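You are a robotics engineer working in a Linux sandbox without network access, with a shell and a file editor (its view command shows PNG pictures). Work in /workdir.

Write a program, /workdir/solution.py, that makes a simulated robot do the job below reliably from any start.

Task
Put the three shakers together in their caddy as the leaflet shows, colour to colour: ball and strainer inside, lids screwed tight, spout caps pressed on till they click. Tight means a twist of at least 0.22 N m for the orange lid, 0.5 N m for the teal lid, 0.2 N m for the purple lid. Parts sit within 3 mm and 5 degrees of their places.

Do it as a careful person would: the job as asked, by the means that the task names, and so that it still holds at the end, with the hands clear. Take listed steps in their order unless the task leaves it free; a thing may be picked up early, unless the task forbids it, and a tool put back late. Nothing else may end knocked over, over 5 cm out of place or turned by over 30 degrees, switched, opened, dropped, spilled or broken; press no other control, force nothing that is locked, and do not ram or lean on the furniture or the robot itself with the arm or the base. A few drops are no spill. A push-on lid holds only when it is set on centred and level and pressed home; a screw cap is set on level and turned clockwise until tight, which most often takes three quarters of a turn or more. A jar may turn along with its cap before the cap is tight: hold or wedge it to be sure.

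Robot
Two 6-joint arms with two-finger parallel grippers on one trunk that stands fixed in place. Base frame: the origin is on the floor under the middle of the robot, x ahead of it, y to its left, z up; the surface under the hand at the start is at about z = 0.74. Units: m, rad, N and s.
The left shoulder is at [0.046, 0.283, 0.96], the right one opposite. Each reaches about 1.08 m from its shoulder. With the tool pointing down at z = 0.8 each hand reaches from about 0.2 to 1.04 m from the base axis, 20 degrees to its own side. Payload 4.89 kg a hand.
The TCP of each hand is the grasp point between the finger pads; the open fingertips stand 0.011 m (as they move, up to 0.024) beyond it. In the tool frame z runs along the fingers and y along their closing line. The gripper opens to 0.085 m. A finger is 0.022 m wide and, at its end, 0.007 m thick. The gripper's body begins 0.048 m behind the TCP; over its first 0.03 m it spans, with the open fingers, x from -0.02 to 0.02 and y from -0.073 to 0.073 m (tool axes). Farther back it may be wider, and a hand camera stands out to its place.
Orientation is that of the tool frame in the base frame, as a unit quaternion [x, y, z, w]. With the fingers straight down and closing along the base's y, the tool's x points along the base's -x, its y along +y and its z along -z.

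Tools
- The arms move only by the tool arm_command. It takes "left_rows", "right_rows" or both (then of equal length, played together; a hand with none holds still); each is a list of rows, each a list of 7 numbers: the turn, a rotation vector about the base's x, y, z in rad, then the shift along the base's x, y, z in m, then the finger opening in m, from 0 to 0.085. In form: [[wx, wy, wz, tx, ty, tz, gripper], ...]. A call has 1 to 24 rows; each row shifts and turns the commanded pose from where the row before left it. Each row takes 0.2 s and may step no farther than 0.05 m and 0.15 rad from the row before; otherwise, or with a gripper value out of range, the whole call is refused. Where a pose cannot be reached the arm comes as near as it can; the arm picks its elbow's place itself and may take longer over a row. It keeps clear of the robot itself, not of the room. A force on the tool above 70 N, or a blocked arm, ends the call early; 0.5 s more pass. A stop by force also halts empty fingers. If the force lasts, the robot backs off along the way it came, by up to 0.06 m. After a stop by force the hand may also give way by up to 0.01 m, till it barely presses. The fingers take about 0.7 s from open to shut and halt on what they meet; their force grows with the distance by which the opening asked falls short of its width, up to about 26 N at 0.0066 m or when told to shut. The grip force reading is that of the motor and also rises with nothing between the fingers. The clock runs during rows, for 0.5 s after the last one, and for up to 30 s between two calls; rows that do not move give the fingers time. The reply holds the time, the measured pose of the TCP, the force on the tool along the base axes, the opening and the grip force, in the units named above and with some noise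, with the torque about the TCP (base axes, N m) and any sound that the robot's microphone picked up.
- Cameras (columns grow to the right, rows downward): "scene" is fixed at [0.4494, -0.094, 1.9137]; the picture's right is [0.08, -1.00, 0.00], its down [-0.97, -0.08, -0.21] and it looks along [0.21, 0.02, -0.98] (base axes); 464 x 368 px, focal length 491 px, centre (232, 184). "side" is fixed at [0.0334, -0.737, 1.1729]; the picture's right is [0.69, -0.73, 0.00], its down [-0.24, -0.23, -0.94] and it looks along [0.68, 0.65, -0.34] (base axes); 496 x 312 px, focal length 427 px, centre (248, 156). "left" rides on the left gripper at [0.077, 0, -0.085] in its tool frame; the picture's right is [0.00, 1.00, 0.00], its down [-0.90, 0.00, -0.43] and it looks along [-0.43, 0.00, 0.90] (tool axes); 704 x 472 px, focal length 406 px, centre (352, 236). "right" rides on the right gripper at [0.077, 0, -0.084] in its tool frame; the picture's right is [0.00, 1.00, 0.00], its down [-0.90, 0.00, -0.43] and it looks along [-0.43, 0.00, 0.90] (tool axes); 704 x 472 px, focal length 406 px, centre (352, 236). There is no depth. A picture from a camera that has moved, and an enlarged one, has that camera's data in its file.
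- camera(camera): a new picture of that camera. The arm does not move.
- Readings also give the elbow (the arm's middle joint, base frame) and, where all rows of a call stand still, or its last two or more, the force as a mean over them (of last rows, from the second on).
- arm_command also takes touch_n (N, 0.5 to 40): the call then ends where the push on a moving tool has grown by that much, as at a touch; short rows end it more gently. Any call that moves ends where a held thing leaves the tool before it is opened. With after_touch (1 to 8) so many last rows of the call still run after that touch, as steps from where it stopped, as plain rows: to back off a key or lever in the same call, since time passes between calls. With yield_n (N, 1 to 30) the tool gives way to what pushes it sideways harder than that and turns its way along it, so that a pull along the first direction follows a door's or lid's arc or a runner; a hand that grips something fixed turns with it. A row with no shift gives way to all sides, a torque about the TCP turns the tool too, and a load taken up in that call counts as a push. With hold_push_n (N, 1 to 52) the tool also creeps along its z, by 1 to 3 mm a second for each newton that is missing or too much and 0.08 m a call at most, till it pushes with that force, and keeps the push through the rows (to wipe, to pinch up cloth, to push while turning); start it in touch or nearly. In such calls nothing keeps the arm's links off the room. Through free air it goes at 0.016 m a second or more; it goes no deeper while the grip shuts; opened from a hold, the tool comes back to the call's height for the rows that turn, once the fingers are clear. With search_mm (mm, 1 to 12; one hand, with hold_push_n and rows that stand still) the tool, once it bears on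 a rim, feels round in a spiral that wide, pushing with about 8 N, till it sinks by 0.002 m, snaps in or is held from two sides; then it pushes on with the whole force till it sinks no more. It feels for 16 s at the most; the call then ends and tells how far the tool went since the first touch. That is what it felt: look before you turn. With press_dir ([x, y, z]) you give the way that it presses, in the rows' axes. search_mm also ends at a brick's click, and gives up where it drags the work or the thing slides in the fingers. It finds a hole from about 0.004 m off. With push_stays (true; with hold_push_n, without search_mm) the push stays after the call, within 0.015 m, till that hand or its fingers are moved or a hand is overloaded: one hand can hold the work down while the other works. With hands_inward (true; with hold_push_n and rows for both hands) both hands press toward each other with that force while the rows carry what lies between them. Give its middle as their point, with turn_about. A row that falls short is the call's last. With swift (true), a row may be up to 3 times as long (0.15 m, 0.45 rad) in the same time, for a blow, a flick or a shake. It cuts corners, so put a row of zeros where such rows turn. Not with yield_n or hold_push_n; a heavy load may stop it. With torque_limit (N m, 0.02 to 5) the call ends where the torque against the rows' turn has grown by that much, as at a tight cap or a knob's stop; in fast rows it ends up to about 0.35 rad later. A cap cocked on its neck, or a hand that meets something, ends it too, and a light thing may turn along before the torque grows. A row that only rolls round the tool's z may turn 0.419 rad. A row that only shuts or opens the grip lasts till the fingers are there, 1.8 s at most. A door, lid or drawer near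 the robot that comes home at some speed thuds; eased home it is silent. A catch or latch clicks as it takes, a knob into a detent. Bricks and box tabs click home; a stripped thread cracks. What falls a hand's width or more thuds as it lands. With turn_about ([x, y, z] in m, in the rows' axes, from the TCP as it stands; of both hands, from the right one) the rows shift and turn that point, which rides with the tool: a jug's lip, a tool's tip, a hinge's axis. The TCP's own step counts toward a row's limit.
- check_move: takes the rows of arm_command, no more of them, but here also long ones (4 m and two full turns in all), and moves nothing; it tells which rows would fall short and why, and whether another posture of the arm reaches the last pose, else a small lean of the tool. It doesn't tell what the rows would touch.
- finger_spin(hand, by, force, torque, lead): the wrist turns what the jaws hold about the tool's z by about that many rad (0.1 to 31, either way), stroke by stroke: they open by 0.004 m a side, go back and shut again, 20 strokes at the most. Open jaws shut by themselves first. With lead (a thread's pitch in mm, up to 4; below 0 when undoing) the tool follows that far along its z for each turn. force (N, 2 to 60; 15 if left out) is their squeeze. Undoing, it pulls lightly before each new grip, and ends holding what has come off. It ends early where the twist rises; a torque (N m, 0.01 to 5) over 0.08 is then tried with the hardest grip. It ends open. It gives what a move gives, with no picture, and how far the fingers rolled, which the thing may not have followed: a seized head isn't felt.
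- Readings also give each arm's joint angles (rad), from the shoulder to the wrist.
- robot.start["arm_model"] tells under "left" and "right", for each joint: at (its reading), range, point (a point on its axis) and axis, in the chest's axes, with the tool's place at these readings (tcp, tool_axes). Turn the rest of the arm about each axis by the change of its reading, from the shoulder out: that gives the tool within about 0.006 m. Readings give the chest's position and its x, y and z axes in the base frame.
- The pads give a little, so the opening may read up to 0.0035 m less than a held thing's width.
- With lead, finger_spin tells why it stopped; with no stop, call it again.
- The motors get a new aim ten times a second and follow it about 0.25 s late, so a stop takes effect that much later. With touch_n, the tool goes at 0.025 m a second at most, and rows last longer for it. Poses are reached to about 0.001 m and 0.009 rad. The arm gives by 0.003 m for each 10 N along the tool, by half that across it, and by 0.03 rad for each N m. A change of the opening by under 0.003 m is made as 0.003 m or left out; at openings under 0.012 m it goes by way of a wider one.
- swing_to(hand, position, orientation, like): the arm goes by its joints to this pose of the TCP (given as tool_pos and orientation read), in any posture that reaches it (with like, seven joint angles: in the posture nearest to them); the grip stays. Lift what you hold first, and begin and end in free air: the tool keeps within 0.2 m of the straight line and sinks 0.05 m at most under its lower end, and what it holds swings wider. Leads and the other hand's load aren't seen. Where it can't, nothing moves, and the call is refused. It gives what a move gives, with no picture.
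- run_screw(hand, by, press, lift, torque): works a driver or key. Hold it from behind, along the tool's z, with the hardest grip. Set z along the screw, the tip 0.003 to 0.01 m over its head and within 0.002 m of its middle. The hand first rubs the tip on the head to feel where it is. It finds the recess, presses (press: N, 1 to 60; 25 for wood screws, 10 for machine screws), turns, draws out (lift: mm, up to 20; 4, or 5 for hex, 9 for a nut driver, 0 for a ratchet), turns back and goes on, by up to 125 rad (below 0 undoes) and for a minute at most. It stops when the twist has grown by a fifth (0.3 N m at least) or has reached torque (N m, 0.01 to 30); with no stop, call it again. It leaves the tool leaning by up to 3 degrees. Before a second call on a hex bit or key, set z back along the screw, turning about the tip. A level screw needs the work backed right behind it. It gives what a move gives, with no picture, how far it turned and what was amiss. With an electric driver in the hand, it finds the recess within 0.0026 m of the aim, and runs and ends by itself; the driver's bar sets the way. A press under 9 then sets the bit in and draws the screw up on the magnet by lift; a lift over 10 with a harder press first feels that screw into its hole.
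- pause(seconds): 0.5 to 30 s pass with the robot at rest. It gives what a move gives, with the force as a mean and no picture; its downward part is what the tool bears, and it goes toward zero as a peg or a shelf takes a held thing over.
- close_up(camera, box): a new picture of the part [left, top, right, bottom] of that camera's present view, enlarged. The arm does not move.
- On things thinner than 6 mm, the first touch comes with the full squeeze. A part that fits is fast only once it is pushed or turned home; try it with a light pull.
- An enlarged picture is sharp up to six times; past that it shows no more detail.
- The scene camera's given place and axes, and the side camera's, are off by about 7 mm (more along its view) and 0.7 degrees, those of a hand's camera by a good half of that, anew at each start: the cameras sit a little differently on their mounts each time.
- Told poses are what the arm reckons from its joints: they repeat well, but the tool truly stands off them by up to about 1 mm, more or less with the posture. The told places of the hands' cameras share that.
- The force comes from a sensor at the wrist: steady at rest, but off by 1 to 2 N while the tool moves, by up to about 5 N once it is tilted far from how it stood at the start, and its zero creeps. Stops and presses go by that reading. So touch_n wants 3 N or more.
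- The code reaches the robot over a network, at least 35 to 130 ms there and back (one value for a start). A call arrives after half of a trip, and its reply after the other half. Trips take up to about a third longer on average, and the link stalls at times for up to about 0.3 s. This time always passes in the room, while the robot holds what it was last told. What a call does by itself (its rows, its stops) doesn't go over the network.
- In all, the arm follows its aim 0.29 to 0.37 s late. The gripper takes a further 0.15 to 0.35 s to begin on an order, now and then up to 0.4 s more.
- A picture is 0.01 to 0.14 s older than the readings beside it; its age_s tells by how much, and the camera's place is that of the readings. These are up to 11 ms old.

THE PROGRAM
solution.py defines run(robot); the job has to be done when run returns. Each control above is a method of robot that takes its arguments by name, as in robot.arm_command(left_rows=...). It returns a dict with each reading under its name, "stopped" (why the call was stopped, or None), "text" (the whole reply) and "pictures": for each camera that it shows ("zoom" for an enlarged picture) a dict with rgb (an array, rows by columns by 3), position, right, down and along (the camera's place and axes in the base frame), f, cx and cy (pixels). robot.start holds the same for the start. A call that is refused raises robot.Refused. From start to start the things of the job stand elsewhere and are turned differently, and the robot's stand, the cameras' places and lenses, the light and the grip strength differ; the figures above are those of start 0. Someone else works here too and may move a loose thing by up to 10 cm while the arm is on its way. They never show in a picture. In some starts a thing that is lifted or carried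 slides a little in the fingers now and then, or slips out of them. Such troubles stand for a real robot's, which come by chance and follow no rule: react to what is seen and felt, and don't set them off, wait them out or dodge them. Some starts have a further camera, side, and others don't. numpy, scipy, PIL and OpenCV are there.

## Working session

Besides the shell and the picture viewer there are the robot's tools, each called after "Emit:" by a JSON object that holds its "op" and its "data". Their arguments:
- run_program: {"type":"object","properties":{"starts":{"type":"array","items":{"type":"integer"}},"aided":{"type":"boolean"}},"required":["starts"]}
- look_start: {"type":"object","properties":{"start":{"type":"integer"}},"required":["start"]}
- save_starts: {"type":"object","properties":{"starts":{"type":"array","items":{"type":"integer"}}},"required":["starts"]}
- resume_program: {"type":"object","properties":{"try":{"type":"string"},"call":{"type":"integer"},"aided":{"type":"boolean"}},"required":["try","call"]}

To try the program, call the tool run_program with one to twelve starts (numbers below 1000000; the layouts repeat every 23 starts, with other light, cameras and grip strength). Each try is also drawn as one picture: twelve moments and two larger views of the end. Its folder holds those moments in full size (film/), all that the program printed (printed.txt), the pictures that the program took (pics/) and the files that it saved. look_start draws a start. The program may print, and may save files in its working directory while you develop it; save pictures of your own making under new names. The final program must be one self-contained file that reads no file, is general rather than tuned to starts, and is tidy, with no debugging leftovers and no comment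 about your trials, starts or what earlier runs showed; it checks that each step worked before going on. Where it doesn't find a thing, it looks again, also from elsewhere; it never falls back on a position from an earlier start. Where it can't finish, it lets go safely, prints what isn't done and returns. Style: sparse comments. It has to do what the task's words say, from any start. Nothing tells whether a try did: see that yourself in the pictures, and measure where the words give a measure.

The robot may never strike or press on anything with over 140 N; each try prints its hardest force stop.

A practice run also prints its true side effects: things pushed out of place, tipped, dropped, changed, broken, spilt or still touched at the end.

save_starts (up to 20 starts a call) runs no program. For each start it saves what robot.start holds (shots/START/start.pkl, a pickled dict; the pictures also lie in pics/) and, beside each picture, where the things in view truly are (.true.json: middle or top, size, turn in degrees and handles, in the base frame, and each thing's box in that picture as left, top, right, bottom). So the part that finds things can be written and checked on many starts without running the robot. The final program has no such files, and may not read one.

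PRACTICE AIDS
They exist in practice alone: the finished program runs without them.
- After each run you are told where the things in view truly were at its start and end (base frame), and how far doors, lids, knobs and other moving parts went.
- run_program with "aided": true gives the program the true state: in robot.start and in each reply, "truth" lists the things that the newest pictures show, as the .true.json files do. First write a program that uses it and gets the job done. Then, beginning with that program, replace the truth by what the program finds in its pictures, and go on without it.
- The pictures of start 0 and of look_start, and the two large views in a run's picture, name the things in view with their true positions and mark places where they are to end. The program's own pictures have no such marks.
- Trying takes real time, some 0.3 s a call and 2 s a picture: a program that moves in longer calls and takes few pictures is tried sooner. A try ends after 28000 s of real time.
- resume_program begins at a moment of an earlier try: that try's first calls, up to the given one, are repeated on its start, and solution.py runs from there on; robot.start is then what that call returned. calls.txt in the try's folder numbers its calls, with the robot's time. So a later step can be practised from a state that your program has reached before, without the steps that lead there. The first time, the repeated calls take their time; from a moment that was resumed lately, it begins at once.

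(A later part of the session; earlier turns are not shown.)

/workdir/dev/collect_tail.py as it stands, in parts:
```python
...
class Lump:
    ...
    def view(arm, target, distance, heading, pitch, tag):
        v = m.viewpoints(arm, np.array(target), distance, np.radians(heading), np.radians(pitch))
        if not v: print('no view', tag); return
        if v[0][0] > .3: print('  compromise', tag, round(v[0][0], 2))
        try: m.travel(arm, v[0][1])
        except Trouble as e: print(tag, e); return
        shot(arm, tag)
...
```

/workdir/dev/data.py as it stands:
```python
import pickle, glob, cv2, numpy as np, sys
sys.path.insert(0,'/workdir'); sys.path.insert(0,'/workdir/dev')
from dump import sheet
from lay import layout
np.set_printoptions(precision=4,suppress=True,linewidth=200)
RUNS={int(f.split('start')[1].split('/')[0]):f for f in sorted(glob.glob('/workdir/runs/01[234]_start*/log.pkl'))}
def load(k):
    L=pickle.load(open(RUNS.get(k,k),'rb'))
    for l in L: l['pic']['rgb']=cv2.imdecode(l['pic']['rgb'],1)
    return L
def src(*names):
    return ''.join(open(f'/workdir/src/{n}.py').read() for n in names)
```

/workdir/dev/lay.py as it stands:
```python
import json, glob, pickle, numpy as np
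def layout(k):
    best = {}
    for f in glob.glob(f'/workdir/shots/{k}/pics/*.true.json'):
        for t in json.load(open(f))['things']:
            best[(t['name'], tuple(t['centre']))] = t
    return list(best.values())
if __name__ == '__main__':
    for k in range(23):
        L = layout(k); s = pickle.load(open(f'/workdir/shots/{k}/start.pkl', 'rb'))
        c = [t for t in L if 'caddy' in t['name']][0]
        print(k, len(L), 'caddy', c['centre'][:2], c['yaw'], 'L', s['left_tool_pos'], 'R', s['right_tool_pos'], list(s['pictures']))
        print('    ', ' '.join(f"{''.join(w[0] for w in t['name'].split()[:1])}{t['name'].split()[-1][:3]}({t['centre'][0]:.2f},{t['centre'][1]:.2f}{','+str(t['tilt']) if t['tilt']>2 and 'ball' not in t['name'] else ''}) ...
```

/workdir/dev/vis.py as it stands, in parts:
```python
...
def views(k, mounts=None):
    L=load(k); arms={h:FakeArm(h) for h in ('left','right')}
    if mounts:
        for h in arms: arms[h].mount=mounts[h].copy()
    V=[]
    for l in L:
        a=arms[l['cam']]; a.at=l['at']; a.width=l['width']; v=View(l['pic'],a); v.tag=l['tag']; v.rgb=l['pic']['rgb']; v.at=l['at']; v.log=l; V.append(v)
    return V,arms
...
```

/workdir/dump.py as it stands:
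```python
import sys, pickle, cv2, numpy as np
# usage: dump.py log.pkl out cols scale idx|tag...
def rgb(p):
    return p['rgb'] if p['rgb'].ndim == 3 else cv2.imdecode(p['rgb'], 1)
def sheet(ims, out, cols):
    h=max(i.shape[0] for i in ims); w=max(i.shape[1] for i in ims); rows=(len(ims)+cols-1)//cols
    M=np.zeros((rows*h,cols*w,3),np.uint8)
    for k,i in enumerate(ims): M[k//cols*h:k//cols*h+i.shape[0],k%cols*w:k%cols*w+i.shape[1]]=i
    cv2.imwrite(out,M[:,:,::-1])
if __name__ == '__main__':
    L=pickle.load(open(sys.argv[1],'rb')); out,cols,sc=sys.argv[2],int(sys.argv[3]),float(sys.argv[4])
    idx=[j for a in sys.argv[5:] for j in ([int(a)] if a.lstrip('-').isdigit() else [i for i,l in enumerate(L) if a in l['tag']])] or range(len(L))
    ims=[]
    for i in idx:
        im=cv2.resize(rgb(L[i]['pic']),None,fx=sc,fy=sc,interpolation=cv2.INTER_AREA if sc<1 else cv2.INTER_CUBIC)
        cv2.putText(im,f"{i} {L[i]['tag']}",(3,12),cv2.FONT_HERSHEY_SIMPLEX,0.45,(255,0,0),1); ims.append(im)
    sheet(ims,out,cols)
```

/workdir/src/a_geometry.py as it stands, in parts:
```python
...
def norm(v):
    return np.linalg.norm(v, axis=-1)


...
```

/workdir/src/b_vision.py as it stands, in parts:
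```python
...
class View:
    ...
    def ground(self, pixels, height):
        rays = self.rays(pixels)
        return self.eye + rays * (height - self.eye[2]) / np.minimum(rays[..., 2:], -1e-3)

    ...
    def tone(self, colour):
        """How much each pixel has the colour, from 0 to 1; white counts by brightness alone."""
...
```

```bash
cd /workdir && python dev/lay.py | cut -c1-420; nproc; free -g
```

```text
0 16 caddy [0.745, -0.02] -90.0 L [0.6504, 0.2265, 1.0624] R [0.5903, -0.2211, 1.0603] ['scene', 'right', 'left', 'side']
     mbal(0.83,-0.50) mbal(0.82,-0.29) mbal(0.61,-0.41) ocap(0.70,-0.44) tcap(0.58,-0.28) pcap(0.83,-0.03) ocup(0.48,0.20) tcup(0.79,0.51) pcup(0.80,0.20) olid(0.88,-0.42) tlid(0.92,-0.33,9) plid(0.60,-0.19,10) wstr(0.64,-0.04) wstr(0.63,0.36) wstr(0.63,0.16)
1 16 caddy [0.645, 0.03] -90.0 L [0.5864, 0.3391, 1.0746] R [0.6239, -0.2141, 1.0435] ['scene', 'right', 'left', 'side']
     mbal(0.74,-0.37) mbal(0.62,-0.43) mbal(0.54,-0.15) ocap(0.52,-0.41,22) tcap(0.79,-0.33) pcap(0.43,-0.26) ocup(0.44,0.37,89) tcup(0.54,0.51) pcup(0.49,0.10) olid(0.93,-0.31) tlid(0.40,-0.13) plid(0.72,-0.22) wstr(0.65,0.30) wstr(0.51,0.20,15) wstr(0.90,0.34)
2 16 caddy [0.584, -0.152] -91.0 L [0.5524, 0.0956, 1.077] R [0.5685, -0.4499, 1.0151] ['scene', 'right', 'left', 'side']
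     mbal(0.52,-0.39) mbal(0.71,-0.41) mbal(0.63,-0.41) ocap(0.66,-0.23) tcap(0.68,-0.34) pcap(0.54,-0.33) ocup(0.58,0.24) tcup(0.67,0.25) pcup(0.66,0.09) olid(0.66,-0.49) tlid(0.77,-0.52) plid(0.49,-0.66) wstr(0.53,0.05) wstr(0.42,-0.03) wstr(0.51,0.15)
3 16 caddy [0.645, -0.07] -90.0 L [0.5294, 0.1841, 1.0492] R [0.5776, -0.2075, 1.0515] ['scene', 'right', 'left', 'side']
     mbal(0.57,-0.42) mbal(0.60,-0.53) mbal(0.51,-0.42) ocap(0.60,-0.47) tcap(0.54,-0.49) pcap(0.54,-0.12) ocup(0.86,0.28) tcup(0.71,0.33) pcup(0.75,0.06) olid(0.73,-0.50) tlid(0.75,-0.27) plid(0.76,-0.36) wstr(0.48,0.10) wstr(0.54,-0.02) wstr(0.58,0.35)
4 16 caddy [0.595, -0.07] -90.0 L [0.5435, 0.138, 1.061] R [0.5672, -0.3334, 1.0663] ['scene', 'right', 'left', 'side']
     mbal(0.68,-0.03) mbal(0.58,-0.45) mbal(0.54,-0.25) ocap(0.76,-0.39,23) tcap(0.55,-0.35) pcap(0.60,-0.24) ocup(0.64,0.30) tcup(0.52,0.44) pcup(0.66,0.12) olid(0.73,-0.53,8) tlid(0.69,-0.28) plid(0.40,-0.26) wstr(0.53,0.12) wstr(0.48,-0.05) wstr(0.53,0.31)
5 16 caddy [0.695, 0.03] -90.0 L [0.571, 0.3023, 1.0911] R [0.6217, -0.1706, 1.0666] ['scene', 'right', 'left', 'side']
     mbal(0.55,-0.14) mbal(0.73,-0.12) mbal(0.84,-0.33) ocap(0.84,-0.44) tcap(0.56,-0.31,25) pcap(0.56,-0.35,23) ocup(0.50,0.12,89) tcup(0.79,0.45) pcup(0.71,0.44) olid(0.67,-0.41,11) tlid(0.79,-0.17) plid(0.76,-0.32) wstr(0.49,0.21) wstr(0.65,0.25) wstr(0.75,0.36)
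6 16 caddy [0.595, -0.02] -90.0 L [0.5311, 0.1791, 1.0569] R [0.6281, -0.2837, 1.0639] ['scene', 'right', 'left', 'side']
     mbal(0.62,-0.20) mbal(0.51,-0.16) mbal(0.61,-0.47) ocap(0.43,-0.20) tcap(0.53,-0.47,90) pcap(0.75,-0.30,26) ocup(0.77,0.24,12) tcup(0.84,0.26) pcup(0.69,0.07) olid(0.68,-0.34) tlid(0.80,-0.48) plid(0.88,-0.36) wstr(0.61,0.41,22) wstr(0.47,0.22,17) wstr(0.65,0.23)
7 16 caddy [0.582, -0.126] -90.0 L [0.5203, 0.2085, 1.0788] R [0.6435, -0.3576, 1.0527] ['scene', 'right', 'left', 'side']
     mbal(0.77,-0.56) mbal(0.54,-0.62) mbal(0.66,-0.21) ocap(0.52,-0.39) tcap(0.48,-0.44) pcap(0.46,-0.18) ocup(0.52,0.39) tcup(0.50,0.06) pcup(0.56,0.16) olid(0.61,-0.64) tlid(0.67,-0.41) plid(0.49,-0.31) wstr(0.87,0.16) wstr(0.47,0.30) wstr(0.45,0.14,17)
8 16 caddy [0.638, -0.121] -89.0 L [0.5132, 0.2256, 1.0822] R [0.7236, -0.2806, 0.9954] ['scene', 'right', 'left', 'side']
     mbal(0.58,-0.43) mbal(0.79,-0.40) mbal(0.54,-0.27) ocap(0.89,-0.53) tcap(0.72,-0.42) pcap(0.72,-0.15) ocup(0.55,-0.12) tcup(0.82,0.24) pcup(0.67,0.10) olid(0.51,-0.43,11) tlid(0.74,-0.31) plid(0.58,-0.63) wstr(0.50,0.21,15) wstr(0.44,-0.00) wstr(0.71,0.29)
9 16 caddy [0.595, 0.03] -90.0 L [0.5445, 0.2476, 1.0383] R [0.6263, -0.2771, 1.0189] ['scene', 'right', 'left', 'side']
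     mbal(0.44,-0.15) mbal(0.49,0.06) mbal(0.74,-0.10) ocap(0.57,-0.45) tcap(0.71,-0.04) pcap(0.65,-0.32) ocup(0.51,0.54) tcup(0.81,0.51) pcup(0.84,0.29,89) olid(0.68,-0.41,13) tlid(0.72,-0.26) plid(0.45,-0.07,9) wstr(0.86,0.40) wstr(0.60,0.26) wstr(0.51,0.25)
10 16 caddy [0.595, -0.17] -90.0 L [0.5434, 0.1353, 1.0538] R [0.5842, -0.3933, 1.0971] ['scene', 'right', 'left', 'side']
     mbal(0.61,-0.49) mbal(0.48,-0.20) mbal(0.76,-0.61) ocap(0.47,-0.60,23) tcap(0.67,-0.26) pcap(0.51,-0.65) ocup(0.39,-0.03,89) tcup(0.59,0.02) pcup(0.69,-0.02) olid(0.46,-0.37,11) tlid(0.46,-0.46,10) plid(0.64,-0.62,9) wstr(0.68,0.14) wstr(0.68,0.27,21) wstr(0.49,0.13)
11 16 caddy [0.695, -0.02] -90.0 L [0.6848, 0.3683, 0.9941] R [0.7022, -0.1974, 0.9891] ['scene', 'right', 'left', 'side']
     mbal(0.60,-0.40) mbal(0.62,-0.17) mbal(0.81,-0.12) ocap(0.61,-0.11) tcap(0.56,-0.23,90) pcap(0.45,-0.19) ocup(0.73,0.26) tcup(0.79,0.34) pcup(0.74,0.49) olid(0.83,-0.45,11) tlid(0.79,-0.23) plid(0.68,-0.53) wstr(0.57,0.08,19) wstr(0.66,0.35) wstr(0.58,0.15)
12 16 caddy [0.645, -0.07] -90.0 L [0.6261, 0.4029, 1.053] R [0.5564, -0.0681, 1.0579] ['scene', 'right', 'left', 'side']
     mbal(0.67,-0.53) mbal(0.75,-0.24) mbal(0.81,-0.46) ocap(0.71,-0.41) tcap(0.52,-0.45,28) pcap(0.55,0.04) ocup(0.62,0.17) tcup(0.61,0.29) pcup(0.74,0.09) olid(0.81,-0.33,12) tlid(0.39,-0.27) plid(0.74,-0.12) wstr(0.68,0.45) wstr(0.55,0.45) wstr(0.86,0.26)
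13 16 caddy [0.595, -0.17] -90.0 L [0.6017, 0.1073, 1.0229] R [0.4745, -0.3681, 1.0453] ['scene', 'right', 'left', 'side']
     mbal(0.68,-0.66) mbal(0.69,-0.36) mbal(0.55,-0.59) ocap(0.67,-0.40) tcap(0.50,-0.34) pcap(0.79,-0.47) ocup(0.49,0.26) tcup(0.69,0.31) pcup(0.84,0.17) olid(0.47,-0.59,10) tlid(0.88,-0.43) plid(0.50,-0.22) wstr(0.58,0.22) wstr(0.48,-0.06) wstr(0.66,0.09)
14 16 caddy [0.595, -0.12] -90.0 L [0.5271, 0.1902, 1.0298] R [0.5415, -0.3222, 1.0324] ['scene', 'right', 'left', 'side']
     mbal(0.49,-0.38) mbal(0.44,-0.36) mbal(0.49,-0.31) ocap(0.76,-0.43,22) tcap(0.55,-0.35) pcap(0.35,-0.22) ocup(0.48,-0.06) tcup(0.39,0.14,89) pcup(0.43,0.36) olid(0.75,-0.55,9) tlid(0.69,-0.31) plid(0.49,-0.55,11) wstr(0.85,0.13) wstr(0.70,-0.01) wstr(0.63,0.32,18)
15 16 caddy [0.645, -0.02] -90.0 L [0.5761, 0.2596, 0.9978] R [0.5251, -0.1974, 1.0016] ['scene', 'right', 'left', 'side']
     mbal(0.66,-0.21) mbal(0.53,-0.44) mbal(0.81,-0.39) ocap(0.74,-0.12) tcap(0.45,-0.17) pcap(0.87,-0.33) ocup(0.65,0.47) tcup(0.90,0.25) pcup(0.53,0.02) olid(0.66,-0.51) tlid(0.58,-0.25) plid(0.53,-0.11) wstr(0.51,0.14,14) wstr(0.54,0.28) wstr(0.64,0.31)
16 16 caddy [0.645, -0.12] -90.0 L [0.6497, 0.1016, 0.997] R [0.6148, -0.3092, 1.0613] ['scene', 'right', 'left', 'side']
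     mbal(0.62,-0.51) mbal(0.68,-0.59) mbal(0.75,-0.53) ocap(0.73,-0.41) tcap(0.53,-0.51) pcap(0.56,-0.09) ocup(0.66,0.40) tcup(0.87,0.17) pcup(0.64,0.08) olid(0.81,-0.44,12) tlid(0.72,-0.46) plid(0.51,-0.36,10) wstr(0.54,-0.17) wstr(0.57,0.24) wstr(0.51,0.11,15)
17 16 caddy [0.595, -0.07] -90.0 L [0.6144, 0.1859, 1.0316] R [0.6996, -0.3321, 1.0023] ['scene', 'right', 'left', 'side']
     mbal(0.49,-0.07) mbal(0.76,-0.47) mbal(0.45,-0.27) ocap(0.38,-0.43) tcap(0.47,-0.47,28) pcap(0.69,-0.45) ocup(0.82,0.23,89) tcup(0.73,0.29) pcup(0.66,0.15) olid(0.68,-0.36) tlid(0.40,-0.19) plid(0.82,-0.39) wstr(0.48,0.02) wstr(0.33,0.05) wstr(0.69,0.43)
18 16 caddy [0.645, -0.02] -90.0 L [0.6619, 0.2421, 0.9925] R [0.5532, -0.2895, 1.0273] ['scene', 'right', 'left', 'side']
     mbal(0.51,-0.29) mbal(0.55,-0.17) mbal(0.54,-0.37) ocap(0.81,-0.27,23) tcap(0.60,-0.40) pcap(0.43,-0.44) ocup(0.45,0.19,89) tcup(0.87,0.29,89) pcup(0.74,-0.11) olid(0.66,-0.54) tlid(0.75,-0.41) plid(0.71,-0.28) wstr(0.55,0.22) wstr(0.71,0.33) wstr(0.55,0.41)
19 16 caddy [0.695, -0.12] -90.0 L [0.6291, 0.2981, 0.9911] R [0.6651, -0.307, 1.0905] ['scene', 'right', 'left', 'side']
     mbal(0.75,-0.30) mbal(0.56,-0.25) mbal(0.58,-0.37) ocap(0.45,-0.25) tcap(0.60,-0.14) pcap(0.61,-0.20) ocup(0.58,0.29) tcup(0.75,0.28) pcup(0.78,-0.12) olid(0.64,-0.56,12) tlid(0.76,-0.39) plid(0.85,-0.56,9) wstr(0.76,0.37) wstr(0.86,0.18,13) wstr(0.58,0.11)
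20 16 caddy [0.595, -0.17] -90.0 L [0.6022, 0.1504, 1.0486] R [0.6129, -0.4561, 1.0799] ['scene', 'right', 'left', 'side']
     mbal(0.59,-0.35) mbal(0.70,-0.23) mbal(0.60,-0.47) ocap(0.37,-0.41) tcap(0.70,-0.32) pcap(0.49,-0.25) ocup(0.52,0.07) tcup(0.61,0.34) pcup(0.42,-0.02) olid(0.74,-0.56) tlid(0.45,-0.38,9) plid(0.69,-0.40) wstr(0.77,0.11) wstr(0.47,-0.18,19) wstr(0.51,0.21)
21 16 caddy [0.645, -0.12] -90.0 L [0.6319, 0.217, 1.0916] R [0.4991, -0.2551, 1.0965] ['scene', 'right', 'left', 'side']
     mbal(0.50,-0.16) mbal(0.56,-0.18) mbal(0.76,-0.60) ocap(0.59,-0.58) tcap(0.37,-0.51) pcap(0.48,-0.22) ocup(0.56,-0.05) tcup(0.89,0.12,89) pcup(0.54,0.16) olid(0.50,-0.42,10) tlid(0.77,-0.52) plid(0.74,-0.37) wstr(0.47,0.00) wstr(0.95,0.26,149) wstr(0.71,0.25)
22 16 caddy [0.595, -0.12] -90.0 L [0.5509, 0.2257, 1.0527] R [0.6597, -0.3384, 1.0733] ['scene', 'right', 'left', 'side']
     mbal(0.46,-0.44) mbal(0.46,-0.34) mbal(0.60,-0.57) ocap(0.65,-0.35) tcap(0.51,-0.53) pcap(0.39,-0.21) ocup(0.81,0.20) tcup(0.69,0.31) pcup(0.51,0.36) olid(0.71,-0.58,8) tlid(0.80,-0.42) plid(0.51,-0.18) wstr(0.52,0.07) wstr(0.46,0.17,14) wstr(0.63,0.41)
2
               total        used        free      shared  buff/cache   available
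Mem:               3           0           3           0           0           3
Swap:              0           0           0
```

```bash
cd /workdir && python dump.py runs/013_start1/log.pkl tmp/a.png 3 0.75 first survey cal && python -c "
import pickle
L=pickle.load(open('runs/013_start1/log.pkl','rb'));print([l['tag'] for l in L]); print(L[1]['truth'][:2])"
```

```text
['first', 'survey 0.2', 'survey -0.09', 'cal', 'cal', 'cal', 'cal', 'hover teal lid', 'hover mixing ball', 'hover purple lid', 'hover purple spout cap', 'hover orange lid', 'hover teal spout cap', 'hover mixing ball', 'side orange spout cap', 'hover orange spout cap', 'hover mixing ball', 'survey 0.2', 'survey -0.09', 'cal', 'cal', 'cal', 'cal', 'hover purple shaker cup', 'side white strainer', 'hover white strainer', 'hover white strainer', 'hover white strainer', 'side orange shaker cup', 'hover orange shaker cup', 'hover teal shaker cup']
[{'name': 'shaker caddy', 'centre': [0.645, 0.03, 0.766], 'size': [0.28, 0.084, 0.036], 'yaw': -90.0, 'tilt': 0, 'foot_top_z': [0.748, 0.784]}, {'name': 'orange shaker cup', 'centre': [0.437, 0.372, 0.766], 'size': [0.054, 0.054, 0.11], 'yaw': 81.0, 'tilt': 89, 'foot_top_z': [0.734, 0.798]}]
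```

View /workdir/tmp/a.png

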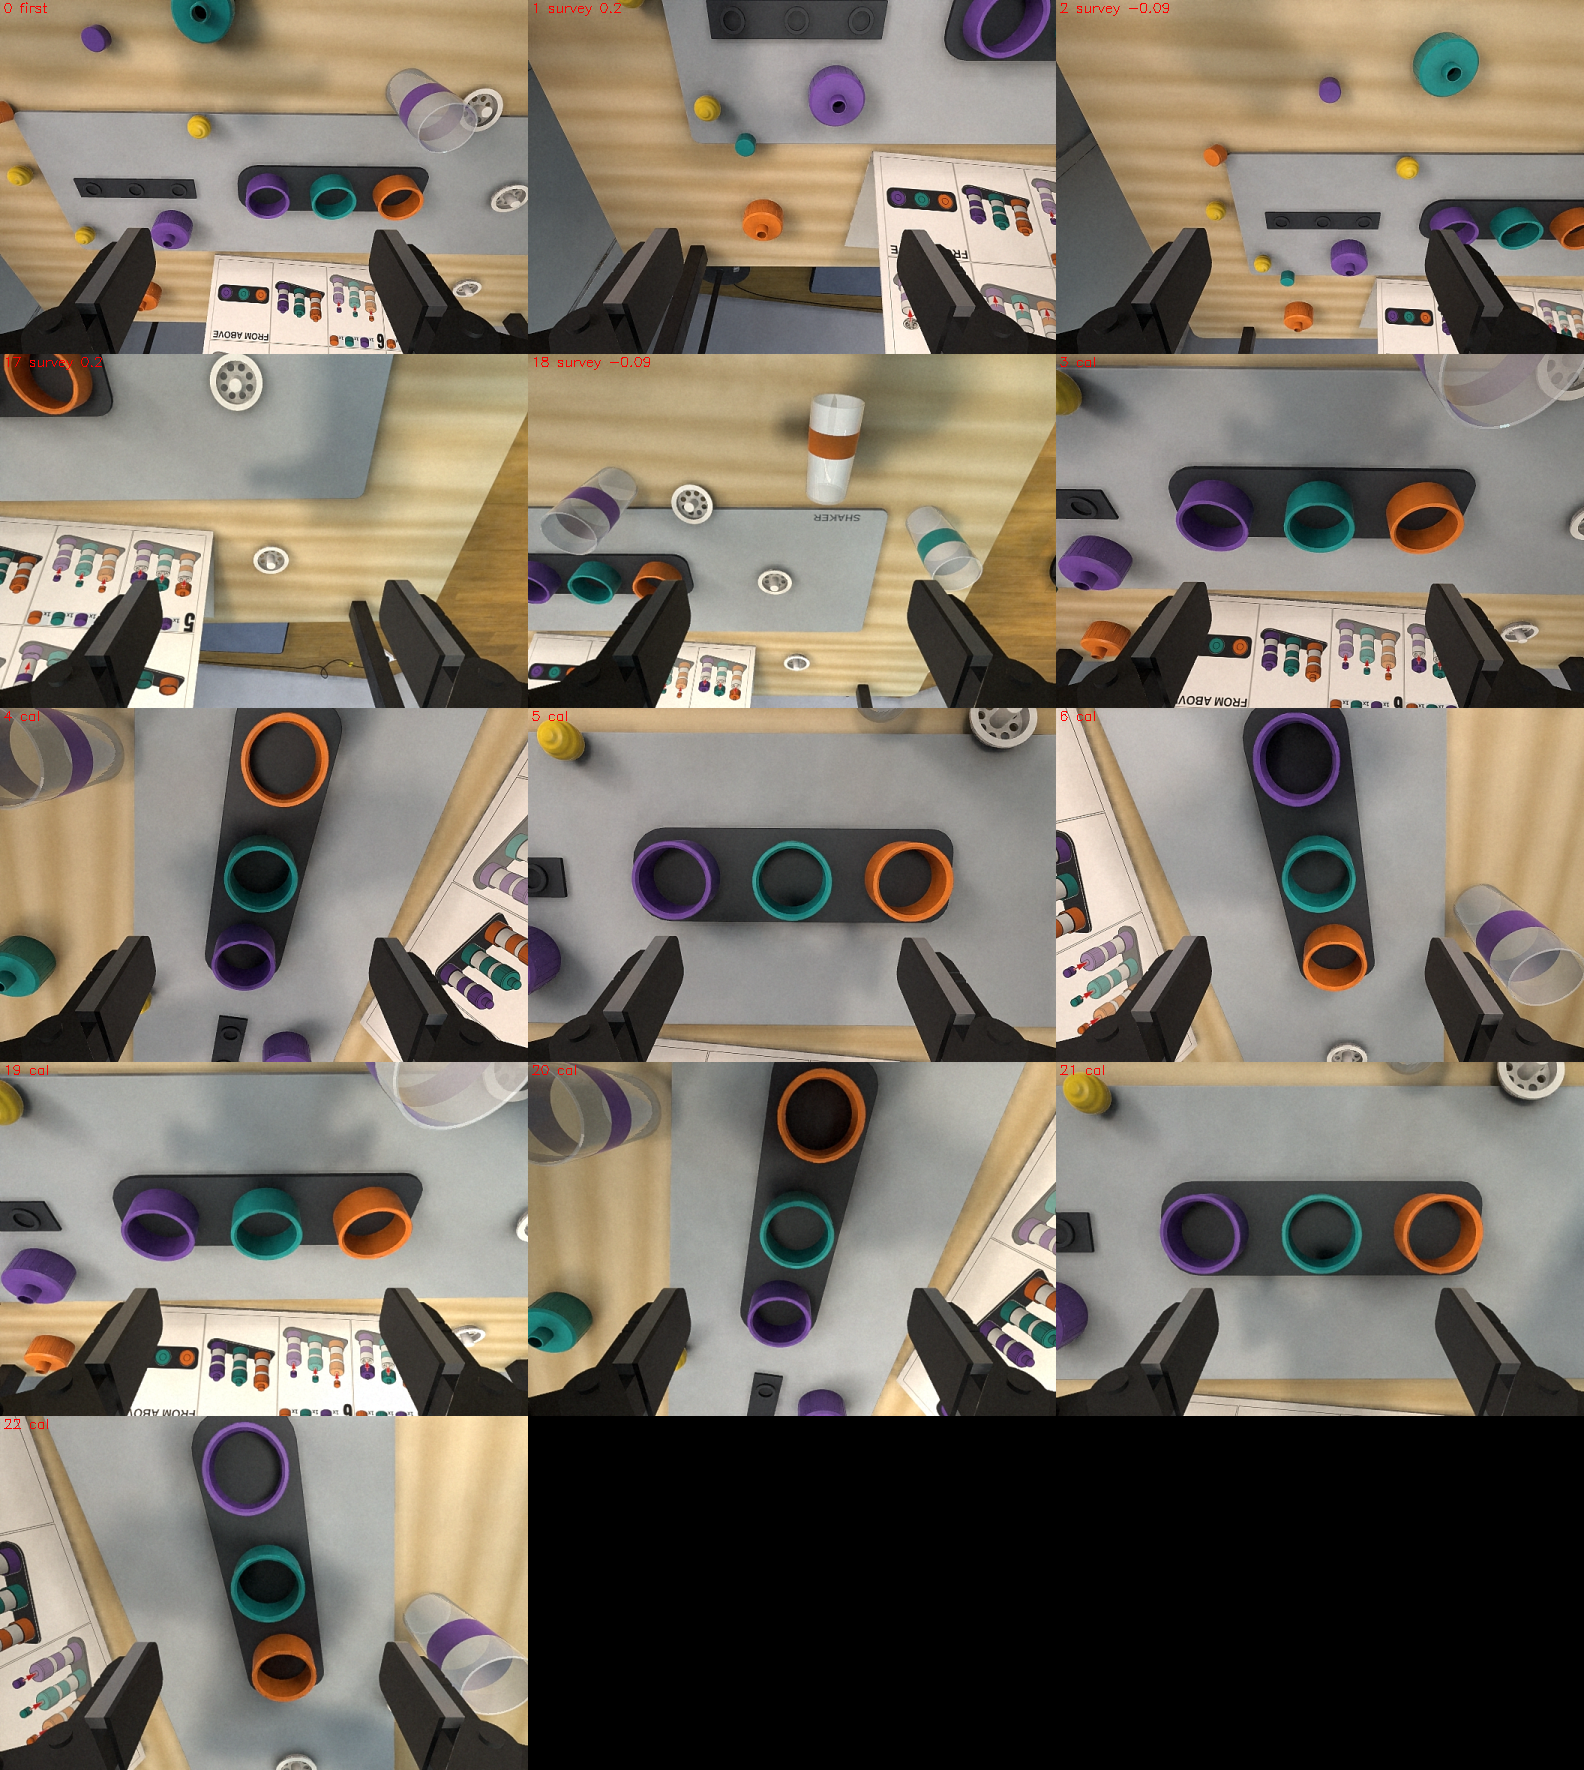

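```bash
cd /workdir && cat > dev/det0.py <<'EOF'
from vis import *
import time
KINDS = {'yellow': ('ball',), 'white': ('strainer',), **dict.fromkeys(COLOURS, ('cup', 'lid', 'cap'))}

def mask_of(view, colour):
    if colour == 'white':
        light = view.tone('white') * 0.2
        small = cv2.resize((light * 40).astype(np.uint8), None, fx=0.25, fy=0.25, interpolation=cv2.INTER_AREA)
        around = cv2.resize(cv2.medianBlur(small, 41).astype(np.float32), tuple(map(int,view.size))) / 40
        ridge = cv2.morphologyEx(light, cv2.MORPH_TOPHAT, np.ones((21, 21)))
        mask = (light - around > 0.18) & (ridge > 0.12)
    else:
        mask = view.tone(colour) > 0.5
    return (mask & (view.fingers == 0)).astype(np.uint8)

if __name__ == '__main__':
    M = pickle.load(open('mounts.pkl', 'rb'))
    ims = []
    for k in map(int, sys.argv[1:]):
        V, arms = views(k, M[k])
        for v in V:
            if v.tag.startswith('survey'):
                im = (v.rgb * 0.5).astype(np.uint8)
                for c, rgb in dict(white=(255, 255, 255), yellow=(255, 255, 0), orange=(255, 100, 0), teal=(0, 255, 200), purple=(200, 0, 255)).items():
                    im[mask_of(v, c) > 0] = rgb
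                ims.append(cv2.resize(im, None, fx=.6, fy=.6, interpolation=cv2.INTER_AREA))
    sheet(ims, '/workdir/tmp/a.png', 4)
EOF
cd dev && python det0.py 1 6 21 17 18
```

```text
(no output)
```

View /workdir/tmp/a.png

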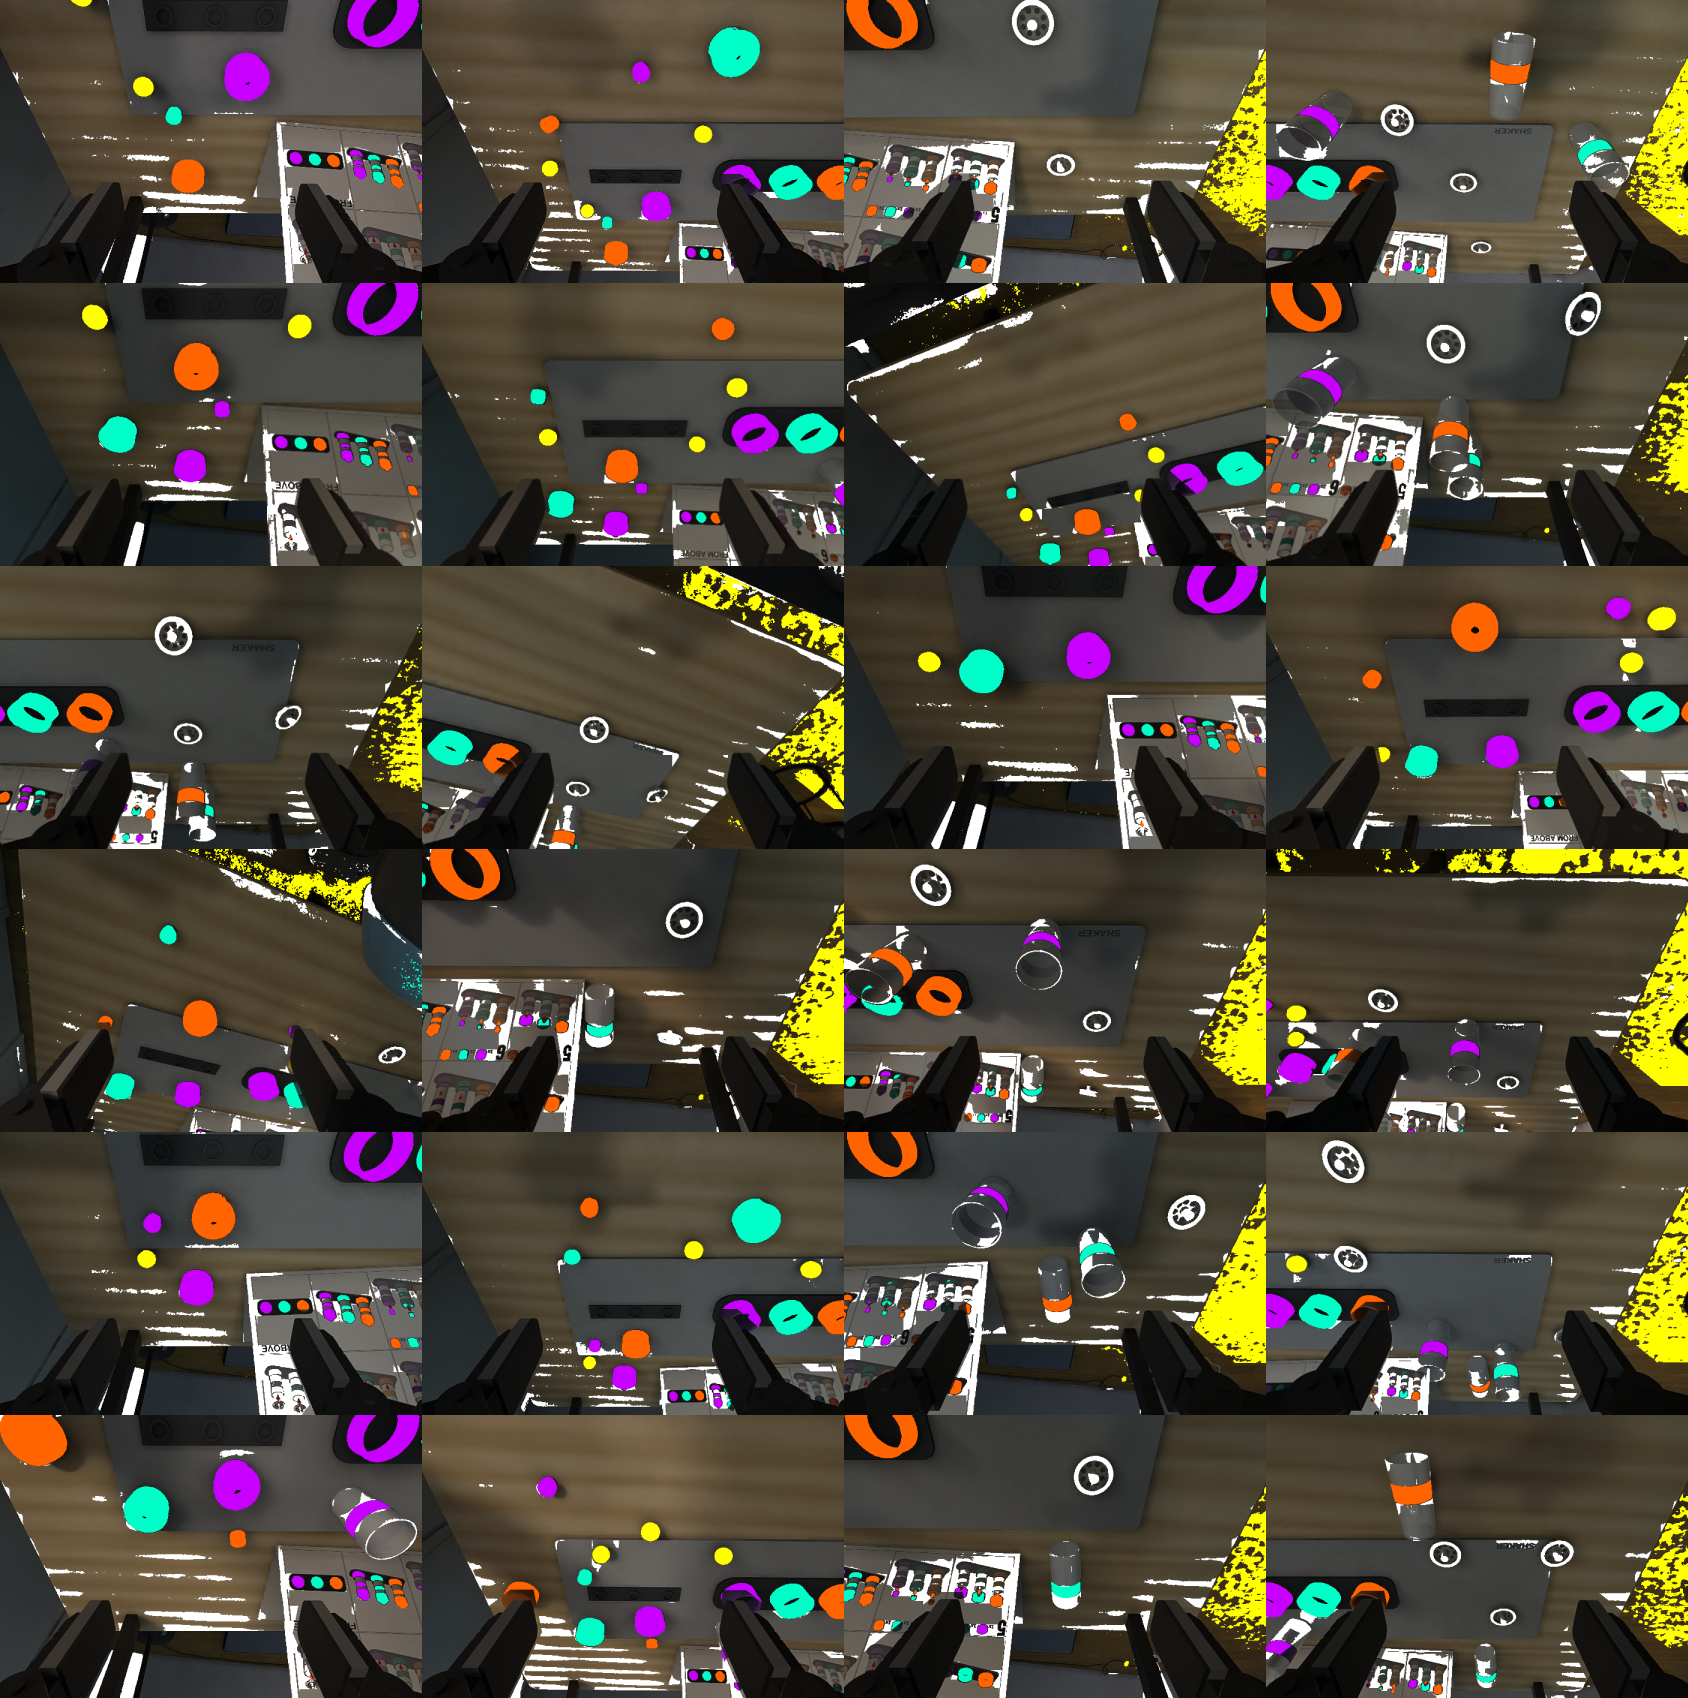

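```bash
cd /workdir/dev && cat > t1.py <<'EOF'
from det0 import *
M = pickle.load(open('mounts.pkl', 'rb'))
for k in sorted(RUNS):
    V, arms = views(k, M[k]); T = layout(k); c=np.array([t for t in T if 'caddy' in t['name']][0]['centre'])
    S=[];W=[];G=[]
    for v in V:
        if not v.tag.startswith('survey') or v.arm.name!='left': continue
        m=mask_of(v,'white')>0; lg=np.log(v.image+12); y=lg[...,0]-lg[...,2]
        ys,xs=np.nonzero(m); px=np.c_[xs,ys]; g=v.ground(px,.755); near=np.zeros(len(px),bool)
        for t in T:
            if 'strainer' in t['name']:
                s=norm(g[:,:2]-t['centre'][:2])<.028
                if s.sum()>50: S.append(np.percentile(y[ys[s],xs[s]],70))
        yy,xx=np.mgrid[0:472:4,0:704:4].reshape(2,-1); g=v.ground(np.c_[xx,yy],.74)-c; ok=(v.fingers[yy,xx]==0)
        wood=ok&(abs(g[:,1]-.38)<.15)&(abs(abs(g[:,0])-.25)<.09); W.append(np.percentile(y[yy[wood],xx[wood]],[3,50]))
        mat=ok&(abs(g[:,1]-.3)<.12)&(abs(g[:,0])<.1)
        if mat.sum()>20: G.append(np.median(y[yy[mat],xx[mat]]))
    print(k,'strainer',np.round(S,2),'wood',np.round(W,2).tolist(),'mat',np.round(G,2))
EOF
python t1.py
```

```text
0 strainer [0.07 0.09 0.06] wood [[0.32, 0.4], [0.33, 0.42]] mat [-0.01 -0.  ]
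1 strainer [0.1  0.12 0.11 0.09 0.1 ] wood [[0.16, 0.41], [0.03, 0.36]] mat [0.02 0.02]
4 strainer [0.16 0.18 0.18] wood [[0.43, 0.51], [0.41, 0.54]] mat [0.13 0.14]
5 strainer [0.   0.01 0.01 0.01] wood [[0.01, 0.31], [-0.01, 0.33]] mat [-0.07 -0.07]
6 strainer [-0.01  0.11  0.09  0.11  0.11  0.1   0.1   0.1 ] wood [[0.01, 0.39], [0.04, 0.38], [0.25, 0.4]] mat [0.02 0.01 0.03]
9 strainer [ 0.03  0.    0.02  0.01 -0.02] wood [[-0.37, 0.29], [-0.02, 0.3]] mat [-0.09 -0.08]
10 strainer [0.04 0.05 0.06 0.09 0.03] wood [[0.26, 0.36], [0.27, 0.36]] mat [-0.03 -0.03]
11 strainer [0.06 0.04 0.08 0.04] wood [[0.04, 0.37], [0.02, 0.42]] mat [-0.02 -0.02]
14 strainer [ 0.01 -0.   -0.05  0.05 -0.    0.01] wood [[0.07, 0.31], [-0.13, 0.31]] mat [-0.1 -0.1]
17 strainer [-0.01 -0.01 -0.  ] wood [[-0.11, 0.31], [-0.07, 0.34]] mat [-0.09 -0.08]
18 strainer [0.1  0.08 0.13 0.11] wood [[-0.07, 0.41], [0.25, 0.39]] mat [0.04 0.04]
21 strainer [0.21 0.09 0.08 0.2  0.08 0.09 0.19 0.09] wood [[0.07, 0.48], [0.23, 0.38], [0.24, 0.37]] mat [0.04 0.   0.02]
```

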